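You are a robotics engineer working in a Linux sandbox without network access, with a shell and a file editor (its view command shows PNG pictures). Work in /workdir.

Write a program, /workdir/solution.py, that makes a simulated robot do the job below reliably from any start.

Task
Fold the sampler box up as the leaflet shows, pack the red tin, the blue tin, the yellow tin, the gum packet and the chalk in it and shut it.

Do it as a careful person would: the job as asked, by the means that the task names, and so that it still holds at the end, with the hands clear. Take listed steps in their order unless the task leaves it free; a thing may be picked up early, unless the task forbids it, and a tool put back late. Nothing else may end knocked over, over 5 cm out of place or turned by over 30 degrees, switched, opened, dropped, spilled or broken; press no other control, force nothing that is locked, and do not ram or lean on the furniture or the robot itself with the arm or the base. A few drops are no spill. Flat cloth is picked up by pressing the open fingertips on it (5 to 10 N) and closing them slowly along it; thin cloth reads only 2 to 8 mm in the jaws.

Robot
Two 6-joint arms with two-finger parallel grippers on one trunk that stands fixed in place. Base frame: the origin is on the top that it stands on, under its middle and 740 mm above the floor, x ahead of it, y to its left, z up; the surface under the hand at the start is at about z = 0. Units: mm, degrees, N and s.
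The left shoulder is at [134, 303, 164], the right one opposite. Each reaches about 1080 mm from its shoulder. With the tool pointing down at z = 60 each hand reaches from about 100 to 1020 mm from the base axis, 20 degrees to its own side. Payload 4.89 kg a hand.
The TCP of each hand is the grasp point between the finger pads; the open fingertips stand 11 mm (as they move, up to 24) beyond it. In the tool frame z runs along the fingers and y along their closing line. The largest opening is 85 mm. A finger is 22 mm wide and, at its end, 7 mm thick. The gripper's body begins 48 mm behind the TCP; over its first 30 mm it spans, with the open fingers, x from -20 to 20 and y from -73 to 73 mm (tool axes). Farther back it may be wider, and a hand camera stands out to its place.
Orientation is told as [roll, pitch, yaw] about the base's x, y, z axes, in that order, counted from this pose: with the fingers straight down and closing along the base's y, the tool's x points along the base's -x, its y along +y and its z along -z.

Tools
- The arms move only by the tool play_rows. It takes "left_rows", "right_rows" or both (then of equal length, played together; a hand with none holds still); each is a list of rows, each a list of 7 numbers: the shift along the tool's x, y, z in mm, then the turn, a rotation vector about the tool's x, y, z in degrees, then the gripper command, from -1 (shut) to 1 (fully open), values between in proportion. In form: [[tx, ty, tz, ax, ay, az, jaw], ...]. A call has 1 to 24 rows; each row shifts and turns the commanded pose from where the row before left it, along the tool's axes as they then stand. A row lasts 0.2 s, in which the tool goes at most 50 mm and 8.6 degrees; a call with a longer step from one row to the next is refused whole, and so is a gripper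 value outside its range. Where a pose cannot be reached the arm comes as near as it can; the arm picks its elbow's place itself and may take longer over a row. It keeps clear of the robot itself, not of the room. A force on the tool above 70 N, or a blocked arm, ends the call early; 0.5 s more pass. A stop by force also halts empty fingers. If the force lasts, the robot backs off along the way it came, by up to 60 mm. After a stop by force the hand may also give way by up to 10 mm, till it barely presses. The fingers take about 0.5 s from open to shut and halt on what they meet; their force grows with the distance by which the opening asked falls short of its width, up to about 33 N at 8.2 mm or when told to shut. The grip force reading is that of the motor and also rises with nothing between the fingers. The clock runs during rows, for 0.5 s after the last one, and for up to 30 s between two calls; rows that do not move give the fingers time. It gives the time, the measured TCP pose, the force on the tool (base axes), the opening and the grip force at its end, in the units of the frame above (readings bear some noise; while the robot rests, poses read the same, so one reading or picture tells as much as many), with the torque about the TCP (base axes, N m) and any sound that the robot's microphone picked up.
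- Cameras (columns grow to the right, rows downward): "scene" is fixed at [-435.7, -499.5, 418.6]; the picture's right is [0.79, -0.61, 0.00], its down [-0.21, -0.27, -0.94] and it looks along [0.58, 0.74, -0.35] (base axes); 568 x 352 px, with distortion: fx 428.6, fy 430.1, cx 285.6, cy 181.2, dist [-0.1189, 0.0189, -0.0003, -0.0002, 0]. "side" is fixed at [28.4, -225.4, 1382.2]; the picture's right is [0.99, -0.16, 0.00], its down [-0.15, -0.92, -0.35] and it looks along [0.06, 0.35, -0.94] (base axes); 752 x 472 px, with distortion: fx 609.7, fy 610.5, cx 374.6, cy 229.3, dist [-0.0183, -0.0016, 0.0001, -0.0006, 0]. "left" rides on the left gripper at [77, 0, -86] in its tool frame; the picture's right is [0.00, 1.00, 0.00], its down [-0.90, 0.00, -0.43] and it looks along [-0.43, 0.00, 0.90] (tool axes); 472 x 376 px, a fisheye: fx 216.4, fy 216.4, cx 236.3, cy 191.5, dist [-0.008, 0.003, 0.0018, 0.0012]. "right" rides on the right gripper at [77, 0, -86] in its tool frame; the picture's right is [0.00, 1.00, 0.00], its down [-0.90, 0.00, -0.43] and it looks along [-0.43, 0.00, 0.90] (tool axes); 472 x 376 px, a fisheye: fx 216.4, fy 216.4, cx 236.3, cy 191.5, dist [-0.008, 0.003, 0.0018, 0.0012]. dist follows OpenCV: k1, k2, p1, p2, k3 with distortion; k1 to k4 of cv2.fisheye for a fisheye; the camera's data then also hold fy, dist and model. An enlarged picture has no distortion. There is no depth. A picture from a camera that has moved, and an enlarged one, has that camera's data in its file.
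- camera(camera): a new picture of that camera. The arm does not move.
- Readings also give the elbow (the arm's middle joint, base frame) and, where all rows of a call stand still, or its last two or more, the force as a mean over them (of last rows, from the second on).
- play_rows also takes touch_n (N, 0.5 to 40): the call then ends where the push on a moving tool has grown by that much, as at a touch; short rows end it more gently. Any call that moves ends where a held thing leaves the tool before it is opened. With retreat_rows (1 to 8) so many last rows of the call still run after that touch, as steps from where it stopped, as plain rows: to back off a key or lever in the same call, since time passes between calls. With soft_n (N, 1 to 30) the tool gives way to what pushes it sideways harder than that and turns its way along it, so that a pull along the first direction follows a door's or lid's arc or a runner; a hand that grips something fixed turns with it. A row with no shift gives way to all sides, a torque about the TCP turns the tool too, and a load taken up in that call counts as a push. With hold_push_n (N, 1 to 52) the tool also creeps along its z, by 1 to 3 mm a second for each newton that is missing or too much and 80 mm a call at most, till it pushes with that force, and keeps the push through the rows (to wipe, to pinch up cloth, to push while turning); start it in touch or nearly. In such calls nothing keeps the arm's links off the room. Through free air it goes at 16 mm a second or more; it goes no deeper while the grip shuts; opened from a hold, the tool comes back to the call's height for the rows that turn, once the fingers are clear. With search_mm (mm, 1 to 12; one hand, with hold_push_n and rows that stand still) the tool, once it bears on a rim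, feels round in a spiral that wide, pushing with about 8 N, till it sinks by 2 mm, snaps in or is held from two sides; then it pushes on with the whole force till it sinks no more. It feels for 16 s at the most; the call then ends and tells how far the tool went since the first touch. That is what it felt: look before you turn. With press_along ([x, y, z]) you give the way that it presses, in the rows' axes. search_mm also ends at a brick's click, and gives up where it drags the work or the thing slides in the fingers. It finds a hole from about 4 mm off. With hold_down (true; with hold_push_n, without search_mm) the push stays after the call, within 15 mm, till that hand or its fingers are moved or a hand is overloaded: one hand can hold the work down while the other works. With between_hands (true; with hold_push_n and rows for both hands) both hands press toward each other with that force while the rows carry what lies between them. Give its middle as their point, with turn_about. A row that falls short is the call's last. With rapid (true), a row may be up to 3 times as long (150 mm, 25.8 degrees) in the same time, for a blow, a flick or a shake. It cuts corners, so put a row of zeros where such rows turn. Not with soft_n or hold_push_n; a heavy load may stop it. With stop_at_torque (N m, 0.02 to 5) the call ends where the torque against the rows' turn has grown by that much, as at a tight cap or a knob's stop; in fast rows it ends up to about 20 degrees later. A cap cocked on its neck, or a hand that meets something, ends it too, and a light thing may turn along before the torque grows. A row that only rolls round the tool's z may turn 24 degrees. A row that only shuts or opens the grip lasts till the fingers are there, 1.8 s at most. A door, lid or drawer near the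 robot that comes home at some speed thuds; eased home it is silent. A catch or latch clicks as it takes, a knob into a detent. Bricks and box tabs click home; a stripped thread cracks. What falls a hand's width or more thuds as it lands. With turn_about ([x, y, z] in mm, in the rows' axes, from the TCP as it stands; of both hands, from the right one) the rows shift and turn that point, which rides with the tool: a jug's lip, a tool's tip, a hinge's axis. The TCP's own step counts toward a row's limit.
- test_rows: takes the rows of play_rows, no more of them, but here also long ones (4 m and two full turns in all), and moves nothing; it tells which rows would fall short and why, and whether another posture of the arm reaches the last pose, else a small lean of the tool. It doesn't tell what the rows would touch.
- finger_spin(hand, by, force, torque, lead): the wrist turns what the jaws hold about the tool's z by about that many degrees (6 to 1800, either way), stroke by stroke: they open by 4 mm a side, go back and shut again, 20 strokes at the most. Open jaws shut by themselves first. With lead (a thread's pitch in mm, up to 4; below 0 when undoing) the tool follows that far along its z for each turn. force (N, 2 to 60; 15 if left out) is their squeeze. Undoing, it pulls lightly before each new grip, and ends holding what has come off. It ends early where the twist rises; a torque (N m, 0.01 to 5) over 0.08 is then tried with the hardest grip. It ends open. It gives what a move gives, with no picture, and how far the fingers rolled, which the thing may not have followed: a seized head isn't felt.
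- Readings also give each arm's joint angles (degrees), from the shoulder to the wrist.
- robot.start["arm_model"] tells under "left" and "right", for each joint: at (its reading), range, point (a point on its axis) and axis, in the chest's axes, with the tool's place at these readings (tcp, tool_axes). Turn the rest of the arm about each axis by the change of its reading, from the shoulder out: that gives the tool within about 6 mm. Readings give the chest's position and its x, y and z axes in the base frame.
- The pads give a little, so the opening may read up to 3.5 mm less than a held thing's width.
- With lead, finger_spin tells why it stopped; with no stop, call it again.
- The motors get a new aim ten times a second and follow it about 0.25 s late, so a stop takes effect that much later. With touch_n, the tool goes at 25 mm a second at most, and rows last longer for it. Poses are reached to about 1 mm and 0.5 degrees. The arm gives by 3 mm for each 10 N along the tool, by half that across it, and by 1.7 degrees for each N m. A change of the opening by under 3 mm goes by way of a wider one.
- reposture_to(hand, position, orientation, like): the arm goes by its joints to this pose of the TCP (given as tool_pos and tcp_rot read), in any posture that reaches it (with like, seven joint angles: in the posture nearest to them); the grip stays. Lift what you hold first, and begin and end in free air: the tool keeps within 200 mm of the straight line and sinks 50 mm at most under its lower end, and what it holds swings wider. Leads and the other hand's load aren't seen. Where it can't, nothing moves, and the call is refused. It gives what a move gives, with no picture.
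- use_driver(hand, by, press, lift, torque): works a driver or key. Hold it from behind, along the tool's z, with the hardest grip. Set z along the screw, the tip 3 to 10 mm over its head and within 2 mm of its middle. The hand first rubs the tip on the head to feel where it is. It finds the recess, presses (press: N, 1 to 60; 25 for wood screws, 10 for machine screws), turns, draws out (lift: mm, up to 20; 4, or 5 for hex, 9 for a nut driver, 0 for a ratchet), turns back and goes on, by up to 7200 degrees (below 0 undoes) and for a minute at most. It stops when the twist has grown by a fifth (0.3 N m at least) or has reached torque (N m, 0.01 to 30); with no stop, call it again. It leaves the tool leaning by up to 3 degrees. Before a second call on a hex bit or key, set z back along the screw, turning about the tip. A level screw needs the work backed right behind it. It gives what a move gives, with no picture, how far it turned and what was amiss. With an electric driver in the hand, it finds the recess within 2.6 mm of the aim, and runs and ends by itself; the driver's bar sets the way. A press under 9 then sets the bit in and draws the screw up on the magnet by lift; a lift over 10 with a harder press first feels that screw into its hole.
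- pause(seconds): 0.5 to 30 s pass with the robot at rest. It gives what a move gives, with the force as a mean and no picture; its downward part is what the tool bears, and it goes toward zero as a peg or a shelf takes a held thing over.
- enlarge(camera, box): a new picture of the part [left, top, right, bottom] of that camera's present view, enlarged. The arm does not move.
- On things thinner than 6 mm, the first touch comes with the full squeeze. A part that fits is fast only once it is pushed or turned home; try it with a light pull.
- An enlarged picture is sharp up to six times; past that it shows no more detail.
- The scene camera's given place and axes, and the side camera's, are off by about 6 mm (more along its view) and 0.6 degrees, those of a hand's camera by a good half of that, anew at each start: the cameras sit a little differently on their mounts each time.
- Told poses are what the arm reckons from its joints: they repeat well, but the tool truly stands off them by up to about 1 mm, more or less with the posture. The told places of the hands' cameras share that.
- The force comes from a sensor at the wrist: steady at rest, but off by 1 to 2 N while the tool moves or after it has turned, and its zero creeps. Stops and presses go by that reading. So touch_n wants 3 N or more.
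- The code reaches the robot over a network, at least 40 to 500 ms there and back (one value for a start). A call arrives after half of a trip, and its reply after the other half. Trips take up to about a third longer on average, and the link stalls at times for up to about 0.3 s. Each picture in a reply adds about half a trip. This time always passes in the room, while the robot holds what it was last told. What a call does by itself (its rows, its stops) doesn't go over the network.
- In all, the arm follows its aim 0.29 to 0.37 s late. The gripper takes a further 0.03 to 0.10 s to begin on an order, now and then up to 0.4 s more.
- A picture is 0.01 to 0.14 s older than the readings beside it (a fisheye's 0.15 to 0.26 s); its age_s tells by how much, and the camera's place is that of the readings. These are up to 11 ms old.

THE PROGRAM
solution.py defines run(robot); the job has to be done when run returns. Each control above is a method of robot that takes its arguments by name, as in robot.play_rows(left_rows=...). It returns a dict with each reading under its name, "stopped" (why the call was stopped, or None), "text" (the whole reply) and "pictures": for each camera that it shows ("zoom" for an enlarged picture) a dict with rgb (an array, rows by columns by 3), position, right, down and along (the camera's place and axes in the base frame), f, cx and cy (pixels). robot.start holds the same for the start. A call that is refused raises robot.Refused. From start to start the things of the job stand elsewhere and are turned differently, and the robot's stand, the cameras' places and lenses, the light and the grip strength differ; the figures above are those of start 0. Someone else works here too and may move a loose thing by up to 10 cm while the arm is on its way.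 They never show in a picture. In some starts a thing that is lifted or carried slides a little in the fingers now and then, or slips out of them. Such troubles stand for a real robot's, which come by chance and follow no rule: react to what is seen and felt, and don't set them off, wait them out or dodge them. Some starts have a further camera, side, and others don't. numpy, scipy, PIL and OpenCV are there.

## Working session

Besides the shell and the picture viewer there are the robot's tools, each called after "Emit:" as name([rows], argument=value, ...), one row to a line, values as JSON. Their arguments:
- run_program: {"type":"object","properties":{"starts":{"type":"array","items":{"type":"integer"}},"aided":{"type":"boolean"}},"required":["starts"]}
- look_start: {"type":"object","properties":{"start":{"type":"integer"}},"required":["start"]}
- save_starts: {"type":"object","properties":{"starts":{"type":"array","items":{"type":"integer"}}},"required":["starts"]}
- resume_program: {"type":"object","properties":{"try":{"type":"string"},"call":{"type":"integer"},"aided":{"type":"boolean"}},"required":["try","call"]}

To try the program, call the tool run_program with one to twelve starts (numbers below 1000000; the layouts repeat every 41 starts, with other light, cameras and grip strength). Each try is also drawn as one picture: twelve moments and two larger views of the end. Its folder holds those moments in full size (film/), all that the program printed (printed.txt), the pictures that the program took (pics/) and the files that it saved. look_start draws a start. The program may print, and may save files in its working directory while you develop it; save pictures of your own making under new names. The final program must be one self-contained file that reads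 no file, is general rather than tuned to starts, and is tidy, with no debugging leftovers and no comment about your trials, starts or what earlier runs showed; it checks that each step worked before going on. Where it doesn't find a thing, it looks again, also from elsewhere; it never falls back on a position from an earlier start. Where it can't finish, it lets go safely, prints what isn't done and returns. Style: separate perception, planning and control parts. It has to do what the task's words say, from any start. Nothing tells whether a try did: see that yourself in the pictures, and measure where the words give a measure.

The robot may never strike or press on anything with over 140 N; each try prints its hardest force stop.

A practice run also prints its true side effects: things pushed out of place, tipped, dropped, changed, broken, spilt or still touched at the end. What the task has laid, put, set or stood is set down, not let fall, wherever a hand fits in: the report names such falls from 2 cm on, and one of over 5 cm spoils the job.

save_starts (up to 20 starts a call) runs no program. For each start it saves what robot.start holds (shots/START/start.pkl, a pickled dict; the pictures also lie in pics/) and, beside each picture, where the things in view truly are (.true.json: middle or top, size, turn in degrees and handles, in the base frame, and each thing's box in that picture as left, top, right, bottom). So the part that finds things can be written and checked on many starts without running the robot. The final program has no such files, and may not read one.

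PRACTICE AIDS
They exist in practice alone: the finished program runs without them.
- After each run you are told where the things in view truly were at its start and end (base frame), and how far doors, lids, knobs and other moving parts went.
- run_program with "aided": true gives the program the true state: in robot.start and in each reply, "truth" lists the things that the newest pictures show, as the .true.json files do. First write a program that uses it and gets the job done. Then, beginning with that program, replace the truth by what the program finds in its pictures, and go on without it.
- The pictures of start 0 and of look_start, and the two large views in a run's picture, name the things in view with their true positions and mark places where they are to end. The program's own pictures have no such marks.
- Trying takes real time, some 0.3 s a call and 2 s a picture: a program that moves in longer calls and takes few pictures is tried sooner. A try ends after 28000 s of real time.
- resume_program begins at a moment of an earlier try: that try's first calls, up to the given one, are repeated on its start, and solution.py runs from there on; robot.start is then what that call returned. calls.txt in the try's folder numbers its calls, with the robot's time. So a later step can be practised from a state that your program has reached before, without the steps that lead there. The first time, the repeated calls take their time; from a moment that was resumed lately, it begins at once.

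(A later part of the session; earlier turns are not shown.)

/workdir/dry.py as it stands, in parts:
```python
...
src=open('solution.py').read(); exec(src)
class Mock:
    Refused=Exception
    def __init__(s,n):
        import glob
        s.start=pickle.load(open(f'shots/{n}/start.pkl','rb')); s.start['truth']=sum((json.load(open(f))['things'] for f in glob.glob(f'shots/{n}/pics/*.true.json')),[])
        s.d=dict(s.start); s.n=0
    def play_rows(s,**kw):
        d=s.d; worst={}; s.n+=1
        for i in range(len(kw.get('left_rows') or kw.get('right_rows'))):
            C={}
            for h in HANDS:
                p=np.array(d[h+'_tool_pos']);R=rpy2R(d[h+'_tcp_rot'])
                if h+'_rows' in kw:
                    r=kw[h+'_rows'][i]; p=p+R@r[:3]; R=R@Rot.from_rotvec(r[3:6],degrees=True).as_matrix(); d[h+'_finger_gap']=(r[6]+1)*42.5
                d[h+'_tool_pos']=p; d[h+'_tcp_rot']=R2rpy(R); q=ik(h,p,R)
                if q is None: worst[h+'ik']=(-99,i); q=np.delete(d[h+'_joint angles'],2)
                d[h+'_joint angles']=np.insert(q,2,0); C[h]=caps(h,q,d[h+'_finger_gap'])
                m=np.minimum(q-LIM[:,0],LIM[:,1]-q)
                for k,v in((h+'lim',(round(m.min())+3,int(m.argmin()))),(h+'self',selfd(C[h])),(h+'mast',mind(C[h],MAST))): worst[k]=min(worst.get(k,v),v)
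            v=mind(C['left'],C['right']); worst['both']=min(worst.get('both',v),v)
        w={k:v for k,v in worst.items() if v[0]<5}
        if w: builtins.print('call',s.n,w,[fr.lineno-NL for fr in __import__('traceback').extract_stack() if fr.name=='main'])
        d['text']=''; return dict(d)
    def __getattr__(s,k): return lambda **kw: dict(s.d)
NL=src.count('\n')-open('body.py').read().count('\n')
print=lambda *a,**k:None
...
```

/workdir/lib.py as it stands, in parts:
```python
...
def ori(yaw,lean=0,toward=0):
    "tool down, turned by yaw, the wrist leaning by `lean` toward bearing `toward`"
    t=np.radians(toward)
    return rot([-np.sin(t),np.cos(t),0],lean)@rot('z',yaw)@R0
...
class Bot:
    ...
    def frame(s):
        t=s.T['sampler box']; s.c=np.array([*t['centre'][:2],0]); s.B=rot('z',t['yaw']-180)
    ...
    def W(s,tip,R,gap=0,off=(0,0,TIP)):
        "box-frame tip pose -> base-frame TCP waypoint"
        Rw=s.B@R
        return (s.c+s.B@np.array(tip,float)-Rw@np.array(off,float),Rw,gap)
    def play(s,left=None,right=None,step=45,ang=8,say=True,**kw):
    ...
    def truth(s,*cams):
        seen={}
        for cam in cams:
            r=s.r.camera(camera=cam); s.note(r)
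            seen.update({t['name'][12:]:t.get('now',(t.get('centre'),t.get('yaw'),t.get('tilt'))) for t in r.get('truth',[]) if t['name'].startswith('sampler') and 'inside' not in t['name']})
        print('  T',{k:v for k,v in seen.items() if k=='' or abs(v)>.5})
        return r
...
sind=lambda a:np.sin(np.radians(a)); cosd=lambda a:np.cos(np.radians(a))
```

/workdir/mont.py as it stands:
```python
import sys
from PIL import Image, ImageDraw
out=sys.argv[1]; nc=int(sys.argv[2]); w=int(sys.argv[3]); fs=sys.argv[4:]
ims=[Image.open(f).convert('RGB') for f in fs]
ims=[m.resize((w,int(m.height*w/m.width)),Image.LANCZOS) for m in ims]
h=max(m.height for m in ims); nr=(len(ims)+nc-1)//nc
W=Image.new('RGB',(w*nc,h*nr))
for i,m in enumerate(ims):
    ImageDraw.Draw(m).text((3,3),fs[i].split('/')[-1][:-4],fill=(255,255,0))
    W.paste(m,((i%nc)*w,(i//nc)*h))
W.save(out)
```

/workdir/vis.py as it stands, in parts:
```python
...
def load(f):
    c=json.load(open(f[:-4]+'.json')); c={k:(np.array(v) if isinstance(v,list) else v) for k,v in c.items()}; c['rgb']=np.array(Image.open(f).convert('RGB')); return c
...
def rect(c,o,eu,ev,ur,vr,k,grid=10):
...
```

```bash
cd /workdir; cat > body.py <<'E'
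def main(robot):
    b=Bot(robot); b.frame(); W=b.W; b.cams=robot.start['pictures']
    Rl=ori(90,0,0)
    b.play(right=[([330,-100,300],ori(0),85)],left=[([400,450,300],ori(0),0),([300,250,200],ori(0),0),W([0,-10,150],Rl),W([0,-10,15],Rl)])
    b.play(left=[W([0,-10,-4],Rl)],step=4)
    v=-55
    for name,R,g,o in (('pad',ori(90,5,0),85,(0,-42.5,10.6)),('side',ori(180,0,0),0,(-11,0,23.3)),('back',ori(90,0,0),0,(0,6.5,23.3)),('side lean',ori(180,8,180),0,(-11,0,23.3))):
        print(name)
        b.play(right=[W([136,v,60],R,g,o),W([136,v,8],R,g,o)],say=0)
        for u,z in ((133,1.5),(133,0.5),(129,0.5),(127,0.5),(126,0.5),(126,2.5),(126,5),(125.5,9),(124,14),(136,14)):
            b.play(right=[W([u,v,z],R,g,o)]*2,step=3)
            if z in(5,14): b.truth('right')
            if (u,z)==(126,.5): robot.enlarge(camera='right',box=[110,205,190,269] if g else [196,190,276,254])
        b.play(right=[W([136,v,60],R,g,o)],say=0)
E
cat lib.py kin.py body.py > solution.py; python3 dry.py 0
```

```text
call 1 {'leftlim': (4, 2)} [4]
call 2 {'leftlim': (2, 2), 'leftself': (-5, 'up', 'w2')} [5]
call 3 {'leftlim': (2, 2), 'leftself': (-5, 'up', 'w2')} [9]
call 4 {'leftlim': (2, 2), 'leftself': (-5, 'up', 'w2')} [11]
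call 5 {'leftlim': (2, 2), 'leftself': (-5, 'up', 'w2')} [11]
call 6 {'leftlim': (2, 2), 'leftself': (-5, 'up', 'w2')} [11]
call 7 {'leftlim': (2, 2), 'leftself': (-5, 'up', 'w2')} [11]
call 8 {'leftlim': (2, 2), 'leftself': (-5, 'up', 'w2')} [11]
call 9 {'leftlim': (2, 2), 'leftself': (-5, 'up', 'w2')} [11]
call 10 {'leftlim': (2, 2), 'leftself': (-5, 'up', 'w2')} [11]
call 11 {'leftlim': (2, 2), 'leftself': (-5, 'up', 'w2')} [11]
call 12 {'leftlim': (2, 2), 'leftself': (-5, 'up', 'w2'), 'both': (2, 'w3', 'kn')} [11]
call 13 {'leftlim': (2, 2), 'leftself': (-5, 'up', 'w2'), 'both': (4, 'w3', 'kn')} [11]
call 14 {'leftlim': (2, 2), 'leftself': (-5, 'up', 'w2')} [14]
call 15 {'leftlim': (2, 2), 'leftself': (-5, 'up', 'w2')} [9]
call 16 {'leftlim': (2, 2), 'leftself': (-5, 'up', 'w2')} [11]
call 17 {'leftlim': (2, 2), 'leftself': (-5, 'up', 'w2')} [11]
call 18 {'leftlim': (2, 2), 'leftself': (-5, 'up', 'w2')} [11]
call 19 {'leftlim': (2, 2), 'leftself': (-5, 'up', 'w2')} [11]
call 20 {'leftlim': (2, 2), 'leftself': (-5, 'up', 'w2')} [11]
call 21 {'leftlim': (2, 2), 'leftself': (-5, 'up', 'w2')} [11]
call 22 {'leftlim': (2, 2), 'leftself': (-5, 'up', 'w2')} [11]
call 23 {'leftlim': (2, 2), 'leftself': (-5, 'up', 'w2')} [11]
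call 24 {'leftlim': (2, 2), 'leftself': (-5, 'up', 'w2')} [11]
call 25 {'leftlim': (2, 2), 'leftself': (-5, 'up', 'w2')} [11]
call 26 {'leftlim': (2, 2), 'leftself': (-5, 'up', 'w2')} [14]
call 27 {'leftlim': (2, 2), 'leftself': (-5, 'up', 'w2')} [9]
call 28 {'leftlim': (2, 2), 'leftself': (-5, 'up', 'w2')} [11]
call 29 {'leftlim': (2, 2), 'leftself': (-5, 'up', 'w2')} [11]
call 30 {'leftlim': (2, 2), 'leftself': (-5, 'up', 'w2')} [11]
call 31 {'leftlim': (2, 2), 'leftself': (-5, 'up', 'w2')} [11]
call 32 {'leftlim': (2, 2), 'leftself': (-5, 'up', 'w2')} [11]
call 33 {'leftlim': (2, 2), 'leftself': (-5, 'up', 'w2')} [11]
call 34 {'leftlim': (2, 2), 'leftself': (-5, 'up', 'w2')} [11]
call 35 {'leftlim': (2, 2), 'leftself': (-5, 'up', 'w2')} [11]
call 36 {'leftlim': (2, 2), 'leftself': (-5, 'up', 'w2')} [11]
call 37 {'leftlim': (2, 2), 'leftself': (-5, 'up', 'w2')} [11]
call 38 {'leftlim': (2, 2), 'leftself': (-5, 'up', 'w2')} [14]
call 39 {'leftlim': (2, 2), 'leftself': (-5, 'up', 'w2')} [9]
call 40 {'leftlim': (2, 2), 'leftself': (-5, 'up', 'w2')} [11]
call 41 {'leftlim': (2, 2), 'leftself': (-5, 'up', 'w2')} [11]
call 42 {'leftlim': (2, 2), 'leftself': (-5, 'up', 'w2')} [11]
call 43 {'leftlim': (2, 2), 'leftself': (-5, 'up', 'w2')} [11]
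call 44 {'leftlim': (2, 2), 'leftself': (-5, 'up', 'w2')} [11]
call 45 {'leftlim': (2, 2), 'leftself': (-5, 'up', 'w2')} [11]
call 46 {'leftlim': (2, 2), 'leftself': (-5, 'up', 'w2')} [11]
call 47 {'leftlim': (2, 2), 'leftself': (-5, 'up', 'w2')} [11]
call 48 {'leftlim': (2, 2), 'leftself': (-5, 'up', 'w2')} [11]
call 49 {'leftlim': (2, 2), 'leftself': (-5, 'up', 'w2')} [11]
call 50 {'leftlim': (2, 2), 'leftself': (-5, 'up', 'w2')} [14]
```

```bash
cd /workdir; python3 - <<'E'
s=open('dry.py').read()
s=s.replace("        if w: builtins.print('call',s.n,w,[fr.lineno-NL for fr in __import__('traceback').extract_stack() if fr.name=='main'])",
"""        ln=[fr.lineno-NL for fr in __import__('traceback').extract_stack() if fr.name=='main'][0]
        for k,v in w.items(): OUT.setdefault(k,{})[ln]=min(OUT.get(k,{}).get(ln,v),v)""")
s=s.replace("class Mock","OUT={}\nclass Mock")+"for k,v in OUT.items(): builtins.print(k,min(v.values()),{l:x[0] for l,x in v.items()})\n"
open('dry.py','w').write(s)
E
sed -i 's/Rl=ori(90,0,0)/Rl=ori(90,4,-90)/; s/W(\[0,-10,/W([-10,-20,/g' body.py; cat lib.py kin.py body.py > solution.py; python3 dry.py 0
```

```text
both (-7, 'kn', 'kn') {9: -5, 11: -7, 14: -2}
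```

Emit:
run_program(starts=[0], aided=true)

```text
start 0: the program ran to its end; ended at 89 s after 67 calls; force stops 0; side effects: sampler is still touched; picture: runs/010_start0/film.png
truly, at the start (base frame, mm): sampler box middle [72.0, 183.0, 2.0], turned 174.0 degrees; tin middle [316.0, 402.0, 18.0], turned -114.0 degrees; sampler box inside top [71.0, 182.0, 3.0], turned 174.0 degrees; tin middle [306.0, 333.0, 18.0], turned -99.0 degrees; tin middle [295.0, 264.0, 18.0], turned -84.0 degrees; gum packet middle [284.0, 188.0, 18.0], turned -99.0 degrees; chalk middle [271.0, 105.0, 18.0], turned -99.0 degrees; leaflet middle [520.0, 219.0, 133.0], turned -99.0 degrees; order board middle [294.0, 254.0, 7.0], turned -99.0 degrees; sampler box left back ear middle [165.0, 67.0, 2.0], turned to 0.0 degrees (shut 90.0, open 0.0); sampler box left side middle [177.0, 172.0, 2.0], turned to 0.0 degrees (shut 90.0, open 0.0); sampler box left lid wing middle [144.0, -35.0, 2.0], turned to 0.0 degrees (shut 90.0, open 0.0); tube socket middle [359.0, -230.0, 21.0], turned -90.0 degrees; yoke middle [284.0, -222.0, 16.0], turned -90.0 degrees; empty paint tube middle [189.0, -198.0, 45.0], turned -90.0 degrees; sampler box left front ear middle [188.0, 279.0, 2.0], turned to -0.0 degrees (shut 90.0, open 0.0)
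truly, at the end (base frame, mm): sampler box middle [71.0, 182.0, 2.0], turned 174.0 degrees; tin middle [316.0, 402.0, 18.0], turned -114.0 degrees; sampler box inside top [71.0, 180.0, 3.0], turned 174.0 degrees; tin middle [306.0, 333.0, 18.0], turned -99.0 degrees; tin middle [295.0, 264.0, 18.0], turned -84.0 degrees; gum packet middle [284.0, 188.0, 18.0], turned -99.0 degrees; chalk middle [271.0, 105.0, 18.0], turned -99.0 degrees; sampler box back wall middle [60.0, 76.0, 2.0], turned to 0.1 degrees (shut 90.0, open 0.0); sampler box right side middle [-34.0, 193.0, 2.0], turned to 0.1 degrees (shut 90.0, open 0.0); sampler box left back ear middle [165.0, 65.0, 2.0], turned to 0.1 degrees (shut 90.0, open 0.0); sampler box left side middle [176.0, 170.0, 2.0], turned to 0.1 degrees (shut 90.0, open 0.0); sampler box right back ear middle [-45.0, 89.0, 2.0], turned to 0.1 degrees (shut 90.0, open 0.0); sampler box front wall middle [83.0, 287.0, 2.0], turned to -0.0 degrees (shut 90.0, open 0.0); sampler box wall top middle [86.0, 314.0, 2.0], turned to -0.0 degrees (shut 90.0, open 0.0); sampler box right front ear middle [-22.0, 300.0, 2.0], turned to -0.0 degrees (shut 90.0, open 0.0); sampler box left front ear middle [188.0, 277.0, 2.0], turned to -0.0 degrees (shut 90.0, open 0.0)
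truly, parts that move: sampler box left back ear turns from 90 (shut) to 0 (open) degrees: 0 at the start, 0 to 0.1 on the way, 0.1 at the end; sampler box left side turns from 90 (shut) to 0 (open) degrees: 0 at the start, 0 to 15 on the way, 0.1 at the end; sampler box left lid wing turns from 90 (shut) to 0 (open) degrees: 0 at the start, 0 to 0 on the way, -0 at the end; sampler box left front ear turns from 90 (shut) to 0 (open) degrees: -0 at the start, -0 to -0 on the way, -0 at the end; sampler box back wall turns from 90 (shut) to 0 (open) degrees: -0 at the start, -0 to 0.1 on the way, 0.1 at the end; sampler box right side turns from 90 (shut) to 0 (open) degrees: 0 at the start, 0 to 0.1 on the way, 0.1 at the end; sampler box right back ear turns from 90 (shut) to 0 (open) degrees: 0 at the start, 0 to 0.1 on the way, 0.1 at the end; sampler box front wall turns from 90 (shut) to 0 (open) degrees: -0 at the start, -0 to -0 on the way, -0 at the end
```

```bash
cd /workdir; d=$(ls -d runs/* | tail -1); sed 's/ q \[.*//' $d/log.txt;  python3 mont.py m.png 4 400 $(ls $d/pics/*zoom.png)
```

```text
7 l tip [-10.4 -18.9  15. ] err [-0.3  1.1 -0. ] F [0.4 0.1 3.2] gap 0.0
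7 r tip [ 285.7 -254.1  276.7] err [-0.4  0.4 -0. ] F [ 0.1 -0.5  0.4] gap 85.2
8 l tip [ -9.6 -19.4   3.4] err [0.4 0.7 7.4] F [-3.1  7.8 31.3] gap 0.0
pad
14 r tip [ 90.2 -55.1  -7.2] err [ 0.6 -0.1  0.2] F [-1.2 -2.2  1.1] gap 85.2
15 r tip [ 90.3 -55.1  -8.2] err [ 0.7 -0.1  0.2] F [-0.8 -2.9  1. ] gap 85.2
16 r tip [ 86.4 -55.2  -8.2] err [ 0.8 -0.2  0.2] F [-1.2 -2.6  1.2] gap 85.2
18 r tip [ 85.3 -55.4  -8.4] err [ 1.6 -0.4  0. ] F [ 1.7 -4.1  0.7] gap 85.2
19 r tip [ 85.  -55.3  -8.3] err [ 2.3 -0.3  0.1] F [ 5.1 -3.8  0.4] gap 85.2
20 r tip [ 84.7 -55.2  -6.5] err [ 2.  -0.3 -0.1] F [ 6.3 -4.   0.1] gap 85.2
22 r tip [ 84.4 -55.2  -5. ] err [ 1.7 -0.2 -1.1] F [ 5.3 -3.9 -0.8] gap 85.2
  T {'': ([72.0, 183.0, 1.0], 174.0, 0), 'left side': 4.6}
23 r tip [ 84.  -55.3  -1.2] err [ 1.9 -0.3 -1.3] F [ 4.4 -3.9 -1.2] gap 85.2
25 r tip [ 80.9 -54.8   4.7] err [ 0.3  0.2 -0.4] F [-0.3 -3.8 -0.6] gap 84.9
  T {'': ([72.0, 183.0, 2.0], 174.0, 0)}
27 r tip [ 93.2 -55.    5.1] err [0.6 0.  0. ] F [-1.1 -2.5  0.6] gap 85.2
  T {'': ([72.0, 183.0, 2.0], 174.0, 0)}
side
34 r tip [144.7 -54.6   0.7] err [ 0.7  0.3 -0.8] F [-1.1 -3.6  1. ] gap 0.0
35 r tip [144.9 -54.7   0.3] err [ 0.9  0.2 -0.2] F [-1.4 -3.4  2.1] gap 0.0
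37 r tip [141.2 -54.8   0.5] err [1.2 0.2 0. ] F [-1.4 -3.4  1.2] gap 0.0
38 r tip [139.9 -55.3   0.5] err [ 1.7 -0.3  0. ] F [ 2.2 -3.5  1.1] gap 0.0
39 r tip [139.8 -55.3   0.7] err [ 2.6 -0.3  0.2] F [ 5.2 -5.1  1.2] gap 0.0
41 r tip [139.8 -55.2   2.1] err [ 2.6 -0.2 -0.4] F [ 4.9 -4.5  0.2] gap 0.0
42 r tip [139.8 -55.    4.3] err [ 2.6 -0.  -0.7] F [ 5.  -4.2 -0.8] gap 0.0
  T {'': ([72.0, 182.0, 1.0], 174.0, 0), 'left side': 4.9}
44 r tip [139.2 -55.3   8.6] err [ 2.5 -0.3 -0.4] F [ 4.2 -4.4 -1.6] gap 0.0
45 r tip [138.3 -55.4  13.4] err [ 3.1 -0.5 -0.6] F [ 6.2 -3.8 -1.5] gap 0.0
  T {'': ([72.0, 182.0, 2.0], 174.0, 0), 'left side': 13.6}
47 r tip [147.2 -54.8  14. ] err [0.2 0.2 0. ] F [-1.7 -3.9  1.7] gap 0.0
  T {'': ([72.0, 182.0, 2.0], 174.0, 0)}
back
54 r tip [140.2 -55.    1. ] err [ 0.6  0.  -0.5] F [-0.9 -2.7  0.9] gap 0.0
55 r tip [140.3 -55.    0.3] err [ 0.7 -0.  -0.2] F [-1.2 -2.8  1.9] gap 0.0
57 r tip [135.7 -54.7   0.5] err [0.1 0.3 0. ] F [-0.6 -2.8  1.1] gap 0.0
58 r tip [134.9 -55.    0.5] err [ 1.2 -0.   0. ] F [ 1.2 -2.   0.9] gap 0.0
59 r tip [134.6 -55.1   0.6] err [ 1.9 -0.1  0.1] F [ 3.9 -1.3  0.3] gap 0.0
61 r tip [134.4 -55.    2.1] err [ 1.7  0.  -0.4] F [ 4.  -1.2 -0.3] gap 0.0
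62 r tip [134.3 -55.2   4.2] err [ 1.6 -0.2 -0.8] F [ 4.5 -0.4 -1. ] gap 0.0
  T {'': ([72.0, 182.0, 1.0], 174.0, 0), 'left side': 4.9}
64 r tip [133.6 -55.5   8.2] err [ 1.3 -0.5 -0.8] F [ 4.9 -2.5 -1.8] gap 0.0
65 r tip [130.8 -55.   13.7] err [ 0.2 -0.  -0.3] F [-0.6 -2.8  1.2] gap 0.0
  T {'': ([72.0, 182.0, 2.0], 174.0, 0)}
68 r tip [143.  -54.8  13.4] err [ 0.4  0.2 -0.6] F [-1.3 -2.4  0.9] gap 0.0
  T {'': ([72.0, 182.0, 2.0], 174.0, 0)}
side lean
74 r tip [144.3 -54.9   2.5] err [ 0.5  0.1 -0.5] F [-1.4 -3.6  1.8] gap 0.0
76 r tip [144.2 -54.9   1.8] err [ 0.3  0.1 -0.2] F [-0.9 -2.9  2.6] gap 0.0
77 r tip [140.2 -55.    1.9] err [ 0.2  0.  -0.1] F [-0.1 -4.3  1.8] gap 0.0
78 r tip [140. -55.   2.] err [ 1.9  0.1 -0. ] F [ 5.5 -5.1  1.7] gap 0.0
80 r tip [140. -55.   2.] err [ 2.9  0.1 -0. ] F [ 5.5 -4.7  1.8] gap 0.0
81 r tip [140.1 -55.    4. ] err [ 3.   0.1 -0.1] F [ 5.3 -3.9  0.8] gap 0.0
82 r tip [140.1 -55.    5.6] err [ 3.   0.1 -1. ] F [ 6.2 -4.   0.4] gap 0.0
  T {'': ([72.0, 182.0, 1.0], 174.0, 0), 'left side': 4.3}
84 r tip [139.2 -55.3   9.6] err [ 2.6 -0.2 -1. ] F [ 8.2 -3.7 -0.5] gap 0.0
86 r tip [138.  -55.3  14.4] err [ 2.9 -0.2 -1.2] F [ 7.1 -3.8 -1.7] gap 0.0
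  T {'': ([71.0, 182.0, 2.0], 174.0, 0), 'left side': 15.0}
88 r tip [147.  -54.8  15.9] err [0.1 0.2 0.4] F [-1.8 -3.5  1.7] gap 0.0
  T {'': ([71.0, 182.0, 2.0], 174.0, 0)}
```

View /workdir/m.png

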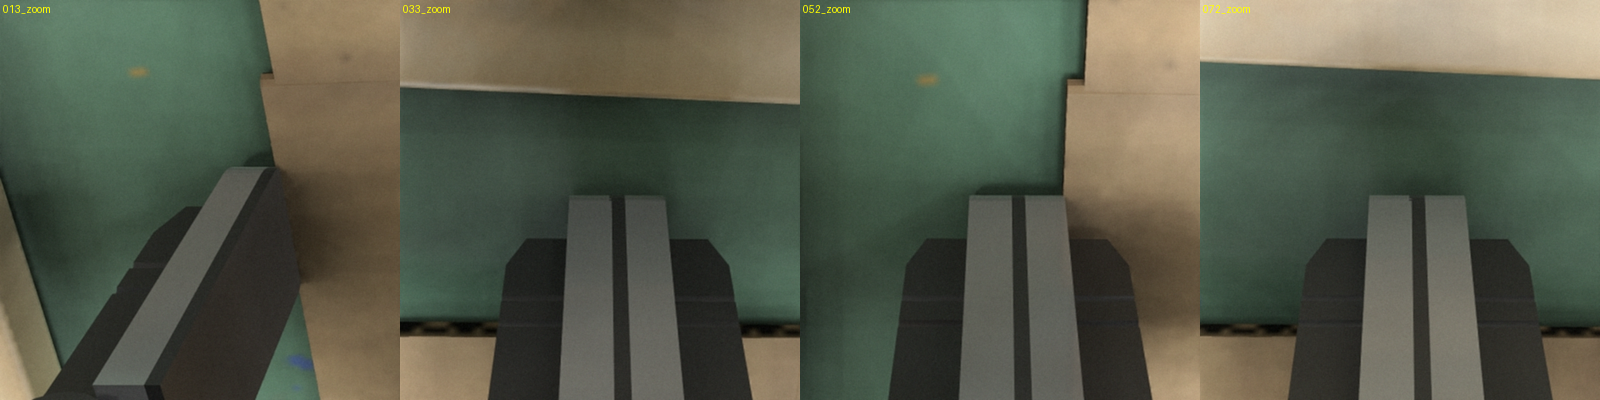

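```bash
cd /workdir; cat > body.py <<'E'
def main(robot):
    b=Bot(robot); b.frame(); W=b.W; b.cams=robot.start['pictures']
    Rl=ori(90,4,-90)
    b.play(right=[([330,-100,300],ori(0),85)],left=[([400,450,300],ori(0),0),([300,250,200],ori(0),0),W([-70,-10,150],Rl),W([-70,-10,15],Rl)],say=0)
    b.play(left=[W([-70,-10,-4],Rl)],step=4)
    v=-25; R=ori(180,0,0); o=(-11,0,23.3)
    P=lambda u,z:W([u,v,z],R,0,o)
    def E(a):
        pre=np.interp(a,[0,30,55],[2.7,2.7,0]); dz=np.interp(a,[0,30,60],[1,1,6])
        return P(81.3+47.7*cosd(a)+1.5*sind(a)-pre,1.5+47.7*sind(a)-dz)
    b.play(right=[P(136,60),P(136,8),P(133,.5)]); 
    def F(tag):
        r=robot.pause(seconds=1); t=b.r.camera(camera='right')['truth']
        print(tag,b.B.T@r['right_ft_force'],b.B.T@(np.array(r['right_tool_pos'])-b.p['right']),[x['now'] for x in t if x['name'].endswith('left side')])
    F('free')
    for a in (0,5,10,15,20,25,30,35,40,45,50,60):
        b.play(right=[E(a)],step=3,say=0); F(a)
    Q=lambda a,r=30:P(81.3+r*cosd(a)+1.5*sind(a),1.5+r*sind(a)-1.5*cosd(a))
    b.play(right=[P(133,15)],step=5,say=0); F('released')
    for u in (100,82.8,65,50):
        b.play(right=[P(133,10),P(118,22),P(100,34)],step=5,say=0)
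        b.play(right=[P(u,36)],step=5,say=0); F(u)
        b.play(right=[P(133,36)],step=10,say=0); F('released')
    robot.pause(seconds=10); F('10 s'); robot.pause(seconds=30); F('40 s')
    b.play(right=[P(82.8,36)],step=5,say=0); F('90');robot.pause(seconds=30); F('held 30 s'); b.play(right=[P(133,36)],step=10,say=0); F('released')
E
cat lib.py kin.py body.py > solution.py; python3 dry.py 0
```

```text
(no output)
```

Emit:
run_program(starts=[0], aided=true)

```text
start 0: the program ran to its end; ended at 194 s after 89 calls; force stops 0; side effects: sampler is still touched; picture: runs/011_start0/film.png
truly, at the start (base frame, mm): sampler box middle [72.0, 183.0, 2.0], turned 174.0 degrees; tin middle [316.0, 402.0, 18.0], turned -114.0 degrees; sampler box inside top [71.0, 182.0, 3.0], turned 174.0 degrees; tin middle [306.0, 333.0, 18.0], turned -99.0 degrees; tin middle [295.0, 264.0, 18.0], turned -84.0 degrees; gum packet middle [284.0, 188.0, 18.0], turned -99.0 degrees; chalk middle [271.0, 105.0, 18.0], turned -99.0 degrees; leaflet middle [520.0, 219.0, 133.0], turned -99.0 degrees; order board middle [294.0, 254.0, 7.0], turned -99.0 degrees; sampler box left back ear middle [165.0, 67.0, 2.0], turned to 0.0 degrees (shut 90.0, open 0.0); sampler box left side middle [177.0, 172.0, 2.0], turned to 0.0 degrees (shut 90.0, open 0.0); sampler box left lid wing middle [144.0, -35.0, 2.0], turned to 0.0 degrees (shut 90.0, open 0.0); tube socket middle [359.0, -230.0, 21.0], turned -90.0 degrees; yoke middle [284.0, -222.0, 16.0], turned -90.0 degrees; empty paint tube middle [189.0, -198.0, 45.0], turned -90.0 degrees; sampler box left front ear middle [188.0, 279.0, 2.0], turned to -0.0 degrees (shut 90.0, open 0.0)
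truly, at the end (base frame, mm): sampler box middle [72.0, 180.0, 2.0], turned 174.0 degrees; tin middle [316.0, 402.0, 18.0], turned -114.0 degrees; sampler box inside top [71.0, 179.0, 3.0], turned 174.0 degrees; tin middle [306.0, 333.0, 18.0], turned -99.0 degrees; tin middle [295.0, 264.0, 18.0], turned -84.0 degrees; gum packet middle [284.0, 188.0, 18.0], turned -99.0 degrees; chalk middle [271.0, 105.0, 18.0], turned -99.0 degrees; sampler box right side middle [-33.0, 192.0, 2.0], turned to 1.5 degrees (shut 90.0, open 0.0); sampler box left side middle [177.0, 169.0, 4.0], turned to 5.4 degrees (shut 90.0, open 0.0); sampler box right back ear middle [-44.0, 87.0, 2.0], turned to 0.1 degrees (shut 90.0, open 0.0); sampler box left back ear middle [165.0, 65.0, 4.0], turned to -0.0 degrees (shut 90.0, open 0.0); sampler box back wall middle [60.0, 75.0, 2.0], turned to 0.3 degrees (shut 90.0, open 0.0); sampler box right front ear middle [-22.0, 298.0, 2.0], turned to 0.0 degrees (shut 90.0, open 0.0); sampler box front wall middle [83.0, 286.0, 2.0], turned to 0.2 degrees (shut 90.0, open 0.0); sampler box left front ear middle [188.0, 276.0, 4.0], turned to -0.1 degrees (shut 90.0, open 0.0); order board middle [294.0, 254.0, 7.0], turned -99.0 degrees
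truly, parts that move: sampler box left back ear turns from 90 (shut) to 0 (open) degrees: 0 at the start, 0 to 0 on the way, -0 at the end; sampler box left side turns from 90 (shut) to 0 (open) degrees: 0 at the start, 0 to 14.6 on the way, 5.4 at the end; sampler box left lid wing turns from 90 (shut) to 0 (open) degrees: 0 at the start, 0 to 0 on the way, 0 at the end; sampler box left front ear turns from 90 (shut) to 0 (open) degrees: -0 at the start, -0.1 to -0 on the way, -0.1 at the end; sampler box right side turns from 90 (shut) to 0 (open) degrees: 0 at the start, 0 to 2.9 on the way, 1.5 at the end; sampler box right back ear turns from 90 (shut) to 0 (open) degrees: 0 at the start, 0 to 0.1 on the way, 0.1 at the end; sampler box back wall turns from 90 (shut) to 0 (open) degrees: -0 at the start, -0 to 1.1 on the way, 0.3 at the end; sampler box right front ear turns from 90 (shut) to 0 (open) degrees: -0 at the start, -0 to -0 on the way, 0 at the end
```

```bash
cd /workdir; d=$(ls -d runs/* | tail -1); sed 's/ q \[.*//' $d/log.txt
```

```text
9 l tip [-69.6  -9.1   3.4] err [0.4 0.9 7.4] F [-1.5  8.3 32. ] gap 0.0
15 r tip [144.5 -25.4   0.4] err [ 0.4 -0.3 -0.1] F [-0.2 -3.5  3.9] gap 0.0
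free [-0.6 -3.6  4. ] [ 0.4 -0.3 -0.1] [0.0]
0 [ 4.4 -3.8  4.2] [ 2.6 -0.3 -0.2] [-0.0]
5 [ 4.  -4.  -0.1] [ 2.1 -0.2 -1.7] [3.1]
10 [ 3.8 -4.8 -0.1] [ 2.4 -0.2 -1.7] [6.6]
15 [ 6.2 -5.4 -1.1] [ 2.7 -0.2 -2.5] [7.9]
20 [ 7.4 -4.2 -0.8] [ 3.4 -0.7 -2.5] [9.3]
25 [ 9.9 -5.  -0.5] [ 3.9 -0.9 -1.5] [11.8]
30 [10.4 -5.1 -0.7] [ 4.7 -0.6 -1.6] [14.6]
35 [-1.6 -3.9  0.7] [ 0.2 -0.7 -1.6] [5.2]
40 [-1.9 -3.6  0.6] [ 0.3 -0.5 -1.6] [5.2]
45 [-1.6 -4.2  1. ] [ 0.1 -0.1 -1.5] [5.2]
50 [-1.3 -3.8  1. ] [ 0.1 -0.1 -1.6] [5.2]
60 [-1.3 -3.9  1. ] [ 0.4 -0.  -1.6] [5.3]
released [-1.6 -3.6  1.3] [-0.2 -0.1 -1.1] [5.3]
100 [-1.3 -3.3  1. ] [ 0.8  0.4 -1.8] [5.3]
released [-1.3 -3.6  1.1] [ 0.2 -0.2 -1.7] [5.3]
82.8 [-0.6 -3.3  0.9] [ 1.2 -0.7 -1.3] [5.3]
released [-1.3 -3.6  0.6] [ 0.8 -0.2 -1.3] [5.3]
65 [-1.4 -3.4  1.4] [ 1.1 -0.3 -1. ] [5.3]
released [-1.2 -3.3  1.1] [ 0.3 -0.6 -0.6] [5.3]
50 [-1.7 -3.9  1. ] [ 1.9 -0.1  0. ] [5.3]
released [-2.1 -3.9  0.8] [ 1.3 -0.6 -0.5] [5.3]
10 s [-1.6 -4.1  1.1] [ 1.3 -0.6 -0.5] [5.3]
40 s [-1.6 -3.4  1.1] [ 1.3 -0.6 -0.5] [5.3]
90 [-0.9 -3.4  0.9] [ 1.1 -0.1 -0.5] [5.3]
held 30 s [-1.4 -4.3  1.4] [ 1.1 -0.1 -0.5] [5.4]
released [-2.  -4.5  1.7] [ 0.9  0.1 -0.8] [5.4]
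```

```bash
cd /workdir; cat > body.py <<'E'
def main(robot):
    b=Bot(robot); b.frame(); W=b.W; b.cams=robot.start['pictures']
    Rl=ori(0,35,180); L=lambda u,v,z:W([u,v,z],Rl,0,(11,0,23.3))
    b.play(right=[([330,-100,300],ori(0),85)],left=[([400,450,300],ori(0),0),([300,250,200],ori(0),0),([60,140,150],ori(0),0),L(30,0,100),L(30,0,15)],say=0)
    b.play(left=[L(30,0,-6)],step=4)
    v=0; R=ori(180,0,0); o=(-11,0,23.3)
    P=lambda u,z:W([u,v,z],R,0,o)
    def E(a):
        pre=np.interp(a,[0,30,55],[3.2,2.7,0]); dz=np.interp(a,[0,30,60],[1,1,6])
        return P(81.3+47.7*cosd(a)+1.5*sind(a)-pre,1.5+47.7*sind(a)-dz)
    b.play(right=[([300,100,200],ori(90),0),P(136,60),P(136,8),P(133,1.5)]); 
    def F(tag):
        r=robot.pause(seconds=1); t=b.r.camera(camera='right')['truth']+b.r.camera(camera='left')['truth']
        print(tag,b.B.T@r['right_ft_force'],b.B.T@(np.array(r['right_tool_pos'])-b.p['right']),[x['now'] for x in t if x['name'].endswith('left side')][:1],t[0]['centre'],t[0]['tilt'])
    F('free')
    for a in (0,5,10,15,20,25,30,35,40,45,50,60):
        b.play(right=[E(a)],step=3,say=0); F(a)
    b.play(right=[P(118,20)],step=3,say=0);b.play(right=[P(126,5)],step=3,say=0); F('released')
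    for u in (100,82.8,65,50):
        b.play(right=[P(126,5),P(118,20),P(100,34)],step=5,say=0)
        if u<70: R=ori(180,10,0)
        b.play(right=[P(u,36)],step=5,say=0); F(u)
        b.play(right=[P(126,30)],step=5,say=0); F('released')
    robot.pause(seconds=10); F('10 s'); robot.pause(seconds=30); F('40 s')
    b.play(right=[P(50,36)],step=5,say=0); F('50');robot.pause(seconds=30); F('held 30 s'); b.play(right=[P(133,36)],step=5,say=0); F('released')
E
cat lib.py kin.py body.py > solution.py; python3 dry.py 0
```

```text
leftlim (-3, 2) {4: -1, 5: -3, 11: -3, 17: -3, 18: -3, 20: -3, 22: -3, 23: -3, 25: -3}
leftself (-35, 'up', 'w2') {4: -28, 5: -35, 11: -35, 17: -35, 18: -35, 20: -35, 22: -35, 23: -35, 25: -35}
```

Emit:
run_program(starts=[0], aided=true)

```text
start 0: the program ran to its end; ended at 209 s after 116 calls; force stops 0; side effects: none; picture: runs/012_start0/film.png
truly, at the start (base frame, mm): sampler box middle [72.0, 183.0, 2.0], turned 174.0 degrees; tin middle [316.0, 402.0, 18.0], turned -114.0 degrees; sampler box inside top [71.0, 182.0, 3.0], turned 174.0 degrees; tin middle [306.0, 333.0, 18.0], turned -99.0 degrees; tin middle [295.0, 264.0, 18.0], turned -84.0 degrees; gum packet middle [284.0, 188.0, 18.0], turned -99.0 degrees; chalk middle [271.0, 105.0, 18.0], turned -99.0 degrees; leaflet middle [520.0, 219.0, 133.0], turned -99.0 degrees; order board middle [294.0, 254.0, 7.0], turned -99.0 degrees; sampler box left back ear middle [165.0, 67.0, 2.0], turned to 0.0 degrees (shut 90.0, open 0.0); sampler box left side middle [177.0, 172.0, 2.0], turned to 0.0 degrees (shut 90.0, open 0.0); sampler box left lid wing middle [144.0, -35.0, 2.0], turned to 0.0 degrees (shut 90.0, open 0.0); tube socket middle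 [359.0, -230.0, 21.0], turned -90.0 degrees; yoke middle [284.0, -222.0, 16.0], turned -90.0 degrees; empty paint tube middle [189.0, -198.0, 45.0], turned -90.0 degrees; sampler box left front ear middle [188.0, 279.0, 2.0], turned to -0.0 degrees (shut 90.0, open 0.0)
truly, at the end (base frame, mm): sampler box middle [68.0, 183.0, 2.0], turned 174.0 degrees; tin middle [316.0, 402.0, 18.0], turned -114.0 degrees; sampler box inside top [68.0, 181.0, 3.0], turned 174.0 degrees; tin middle [306.0, 333.0, 18.0], turned -99.0 degrees; tin middle [295.0, 264.0, 18.0], turned -84.0 degrees; gum packet middle [284.0, 188.0, 18.0], turned -99.0 degrees; chalk middle [271.0, 105.0, 18.0], turned -99.0 degrees; sampler box left side middle [173.0, 173.0, 2.0], turned to -0.0 degrees (shut 90.0, open 0.0); order board middle [294.0, 254.0, 7.0], turned -99.0 degrees; sampler box left back ear middle [163.0, 68.0, 2.0], turned to 0.0 degrees (shut 90.0, open 0.0); sampler box left front ear middle [184.0, 279.0, 2.0], turned to 0.0 degrees (shut 90.0, open 0.0); sampler box front wall middle [79.0, 288.0, 2.0], turned to 0.0 degrees (shut 90.0, open 0.0); sampler box back wall middle [58.0, 78.0, 2.0], turned to -0.0 degrees (shut 90.0, open 0.0); sampler box right side middle [-37.0, 194.0, 2.0], turned to -0.0 degrees (shut 90.0, open 0.0); sampler box wall top middle [82.0, 316.0, 2.0], turned to -0.0 degrees (shut 90.0, open 0.0); sampler box inner wall middle [84.0, 342.0, 2.0], turned to -0.0 degrees (shut 90.0, open 0.0)
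truly, parts that move: sampler box left back ear turns from 90 (shut) to 0 (open) degrees: 0 at the start, 0 to 0 on the way, 0 at the end; sampler box left side turns from 90 (shut) to 0 (open) degrees: 0 at the start, 0 to 0 on the way, -0 at the end; sampler box left lid wing turns from 90 (shut) to 0 (open) degrees: 0 at the start, 0 to 0 on the way, 0 at the end; sampler box left front ear turns from 90 (shut) to 0 (open) degrees: -0 at the start, -0 to -0 on the way, 0 at the end; sampler box front wall turns from 90 (shut) to 0 (open) degrees: -0 at the start, -0 to -0 on the way, 0 at the end; sampler box back wall turns from 90 (shut) to 0 (open) degrees: -0 at the start, -0 to -0 on the way, -0 at the end; sampler box right side turns from 90 (shut) to 0 (open) degrees: 0 at the start, 0 to 0 on the way, -0 at the end; sampler box wall top turns from 90 (shut) to 0 (open) degrees: -0 at the start, -0 to -0 on the way, -0 at the end
```

```bash
cd /workdir; d=$(ls -d runs/* | tail -1); sed 's/ q \[.*//' $d/log.txt
```

```text
   !! ["left hand out of reach, approached as far as the arm can: row 22 (row 22: the arm would meet the robot's body; short by 8.0 mm and 0.0 degrees)"]
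   !! ["left hand out of reach, approached as far as the arm can: row 2 (row 2: the arm would meet the robot's body; short by 4.0 mm and 0.0 degrees)"]
6 l tip [38.7  1.  70.7] err [-0.2  1.1 70.4] F [-0.3 -1.6 -0.4] gap 0.0
13 r tip [144.2   0.1   1.8] err [0.2 0.3 0.3] F [-1.6 -3.6  1.8] gap 0.0
free [-1.9 -3.8  1.4] [0.3 0.4 0.5] [0.0] [72.0, 183.0, 2.0] 0
0 [-1.2 -3.3  1.4] [0.3 0.1 0.5] [-0.0] [68.0, 183.0, 2.0] 0
5 [-1.6 -4.   1.2] [ 0.   0.  -0.1] [-0.0] [68.0, 183.0, 2.0] 0
10 [-2.2 -4.1  1. ] [ 0.6 -0.1  0.6] [-0.0] [68.0, 183.0, 2.0] 0
15 [-1.  -3.9  0.7] [0.3 0.1 0.5] [-0.0] [68.0, 183.0, 2.0] 0
20 [-1.6 -4.2  1.2] [ 0.5 -0.2  0.2] [-0.0] [68.0, 183.0, 2.0] 0
25 [-1.1 -3.9  0.5] [-0.5 -0.   0.3] [-0.0] [68.0, 183.0, 2.0] 0
30 [-1.2 -3.7  0.9] [ 0.2 -0.3  0.2] [-0.0] [68.0, 183.0, 2.0] 0
35 [-1.8 -4.2  0.5] [ 0.1 -0.1  0.3] [-0.0] [68.0, 183.0, 2.0] 0
40 [-1.6 -3.6  0.7] [-0.2 -0.1  0.1] [-0.0] [68.0, 183.0, 2.0] 0
45 [-1.5 -3.8  0.8] [-0.2  0.  -0.1] [-0.0] [68.0, 183.0, 2.0] 0
50 [-2.  -3.6  1.4] [0.1 0.5 0.3] [-0.0] [68.0, 183.0, 2.0] 0
60 [-1.3 -4.3  1.7] [ 0.2  0.5 -0.2] [-0.0] [68.0, 183.0, 2.0] 0
released [-1.7 -3.9  1.9] [ 0.4 -0.1 -0.1] [-0.0] [68.0, 183.0, 2.0] 0
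100 [-1.4 -4.   1.3] [0.4 0.1 0. ] [-0.0] [68.0, 183.0, 2.0] 0
released [-1.4 -4.3  1.2] [ 0.4 -0.2 -0.3] [-0.0] [68.0, 183.0, 2.0] 0
82.8 [-1.2 -3.6  0.3] [ 0.3  0.  -0.1] [-0.0] [68.0, 183.0, 2.0] 0
released [-2.1 -3.9  0.7] [ 0.2  0.1 -0.6] [-0.0] [68.0, 183.0, 2.0] 0
65 [-1.3 -3.3  1.7] [ 0.8  0.2 -0.8] [-0.0] [68.0, 183.0, 2.0] 0
released [-1.1 -4.1  1.1] [ 0.7  0.1 -0. ] [-0.0] [68.0, 183.0, 2.0] 0
50 [-1.3 -4.2  0.9] [ 0.8  0.3 -1.3] [-0.0] [68.0, 183.0, 2.0] 0
released [-1.5 -3.9  1.1] [-0.4 -0.  -0.4] [-0.0] [68.0, 183.0, 2.0] 0
10 s [-1.8 -4.1  1.2] [-0.4 -0.  -0.3] [-0.0] [68.0, 183.0, 2.0] 0
40 s [-1.1 -3.6  1. ] [-0.4 -0.  -0.3] [-0.0] [68.0, 183.0, 2.0] 0
50 [-0.9 -3.9  1.5] [ 0.5 -0.7 -1.1] [-0.0] [68.0, 183.0, 2.0] 0
held 30 s [-1.4 -4.3  1.4] [ 0.5 -0.7 -1.1] [-0.0] [68.0, 183.0, 2.0] 0
released [-1.  -4.6  1.1] [ 0.  -0.1 -1.3] [-0.0] [68.0, 183.0, 2.0] 0
```

```bash
cd /workdir; sed -i 's/Rl=ori(0,35,180)/Rl=ori(35,30,215)/' body.py; cat lib.py kin.py body.py > solution.py; python3 dry.py 0
cat > t.py <<'E'
from vis import *
import pickle,glob
ims=[]
for s in (1,3):
    d=pickle.load(open(f'shots/{s}/start.pkl','rb'))
    ims.append(rect(d['pictures']['side'],[0,0,0],[0,1,0],[1,0,0],(-350,700),(-150,500),.8,50))
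im=ims[0]
for s in range(40):
    T={}
    for f in glob.glob(f'shots/{s}/pics/*.true.json'):
        for t in json.load(open(f))['things']: T[t['name']]=t
    if 'order board' in T: t=T['order board']
    else:
        try:
            c=np.array(T['chalk']['centre']);g=np.array(T['gum packet']['centre']);t={'centre':c+(g-c)*150/83,'yaw':T['chalk']['yaw']}
        except KeyError: print(s,'?');continue
    P=cv2.boxPoints((tuple(t['centre'][:2]),(400,80),t['yaw']))
    cv2.polylines(im,[((P[:,::-1]-[-350,-150])*.8).astype(np.int32)],True,(255,255,0))
Image.fromarray(np.hstack(ims)).save('m.png')
E
python3 t.py
```

```text
(no output)
```

View /workdir/m.png

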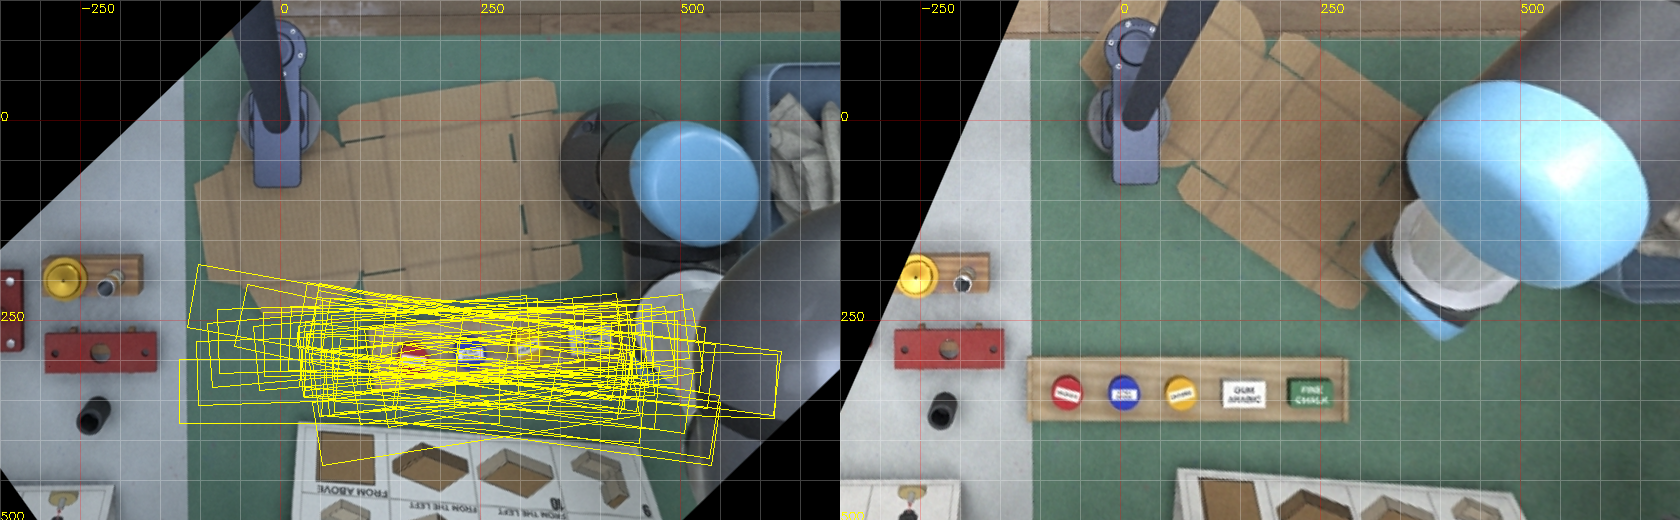

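Emit:
run_program(starts=[0], aided=true)

```text
start 0: the program ran to its end; ended at 210 s after 116 calls; force stops 0; side effects: sampler is still touched; picture: runs/013_start0/film.png
truly, at the start (base frame, mm): sampler box middle [72.0, 183.0, 2.0], turned 174.0 degrees; tin middle [316.0, 402.0, 18.0], turned -114.0 degrees; sampler box inside top [71.0, 182.0, 3.0], turned 174.0 degrees; tin middle [306.0, 333.0, 18.0], turned -99.0 degrees; tin middle [295.0, 264.0, 18.0], turned -84.0 degrees; gum packet middle [284.0, 188.0, 18.0], turned -99.0 degrees; chalk middle [271.0, 105.0, 18.0], turned -99.0 degrees; leaflet middle [520.0, 219.0, 133.0], turned -99.0 degrees; order board middle [294.0, 254.0, 7.0], turned -99.0 degrees; sampler box left back ear middle [165.0, 67.0, 2.0], turned to 0.0 degrees (shut 90.0, open 0.0); sampler box left side middle [177.0, 172.0, 2.0], turned to 0.0 degrees (shut 90.0, open 0.0); sampler box left lid wing middle [144.0, -35.0, 2.0], turned to 0.0 degrees (shut 90.0, open 0.0); tube socket middle [359.0, -230.0, 21.0], turned -90.0 degrees; yoke middle [284.0, -222.0, 16.0], turned -90.0 degrees; empty paint tube middle [189.0, -198.0, 45.0], turned -90.0 degrees; sampler box left front ear middle [188.0, 279.0, 2.0], turned to -0.0 degrees (shut 90.0, open 0.0)
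truly, at the end (base frame, mm): sampler box middle [72.0, 181.0, 2.0], turned 174.0 degrees; tin middle [316.0, 402.0, 18.0], turned -114.0 degrees; sampler box inside top [71.0, 180.0, 3.0], turned 174.0 degrees; tin middle [306.0, 333.0, 18.0], turned -99.0 degrees; tin middle [295.0, 264.0, 18.0], turned -84.0 degrees; gum packet middle [284.0, 188.0, 18.0], turned -99.0 degrees; chalk middle [271.0, 105.0, 18.0], turned -99.0 degrees; sampler box left side middle [177.0, 170.0, 2.0], turned to 0.1 degrees (shut 90.0, open 0.0); sampler box back wall middle [60.0, 76.0, 2.0], turned to 0.1 degrees (shut 90.0, open 0.0); sampler box front wall middle [83.0, 287.0, 2.0], turned to 0.0 degrees (shut 90.0, open 0.0); order board middle [294.0, 254.0, 7.0], turned -99.0 degrees; sampler box left front ear middle [188.0, 277.0, 2.0], turned to 0.0 degrees (shut 90.0, open 0.0); sampler box left back ear middle [165.0, 65.0, 2.0], turned to 0.1 degrees (shut 90.0, open 0.0); sampler box right side middle [-33.0, 193.0, 2.0], turned to 0.1 degrees (shut 90.0, open 0.0); sampler box wall top middle [86.0, 314.0, 2.0], turned to -0.0 degrees (shut 90.0, open 0.0); sampler box inner wall middle [89.0, 341.0, 2.0], turned to -0.0 degrees (shut 90.0, open 0.0)
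truly, parts that move: sampler box left back ear turns from 90 (shut) to 0 (open) degrees: 0 at the start, 0 to 0.1 on the way, 0.1 at the end; sampler box left side turns from 90 (shut) to 0 (open) degrees: 0 at the start, 0 to 12.2 on the way, 0.1 at the end; sampler box left lid wing turns from 90 (shut) to 0 (open) degrees: 0 at the start, 0 to 0 on the way, 0 at the end; sampler box left front ear turns from 90 (shut) to 0 (open) degrees: -0 at the start, -0 to -0 on the way, 0 at the end; sampler box back wall turns from 90 (shut) to 0 (open) degrees: -0 at the start, -0 to 0.1 on the way, 0.1 at the end; sampler box front wall turns from 90 (shut) to 0 (open) degrees: -0 at the start, -0 to -0 on the way, 0 at the end; sampler box right side turns from 90 (shut) to 0 (open) degrees: 0 at the start, 0 to 0.1 on the way, 0.1 at the end; sampler box wall top turns from 90 (shut) to 0 (open) degrees: -0 at the start, -0 to -0 on the way, -0 at the end
```

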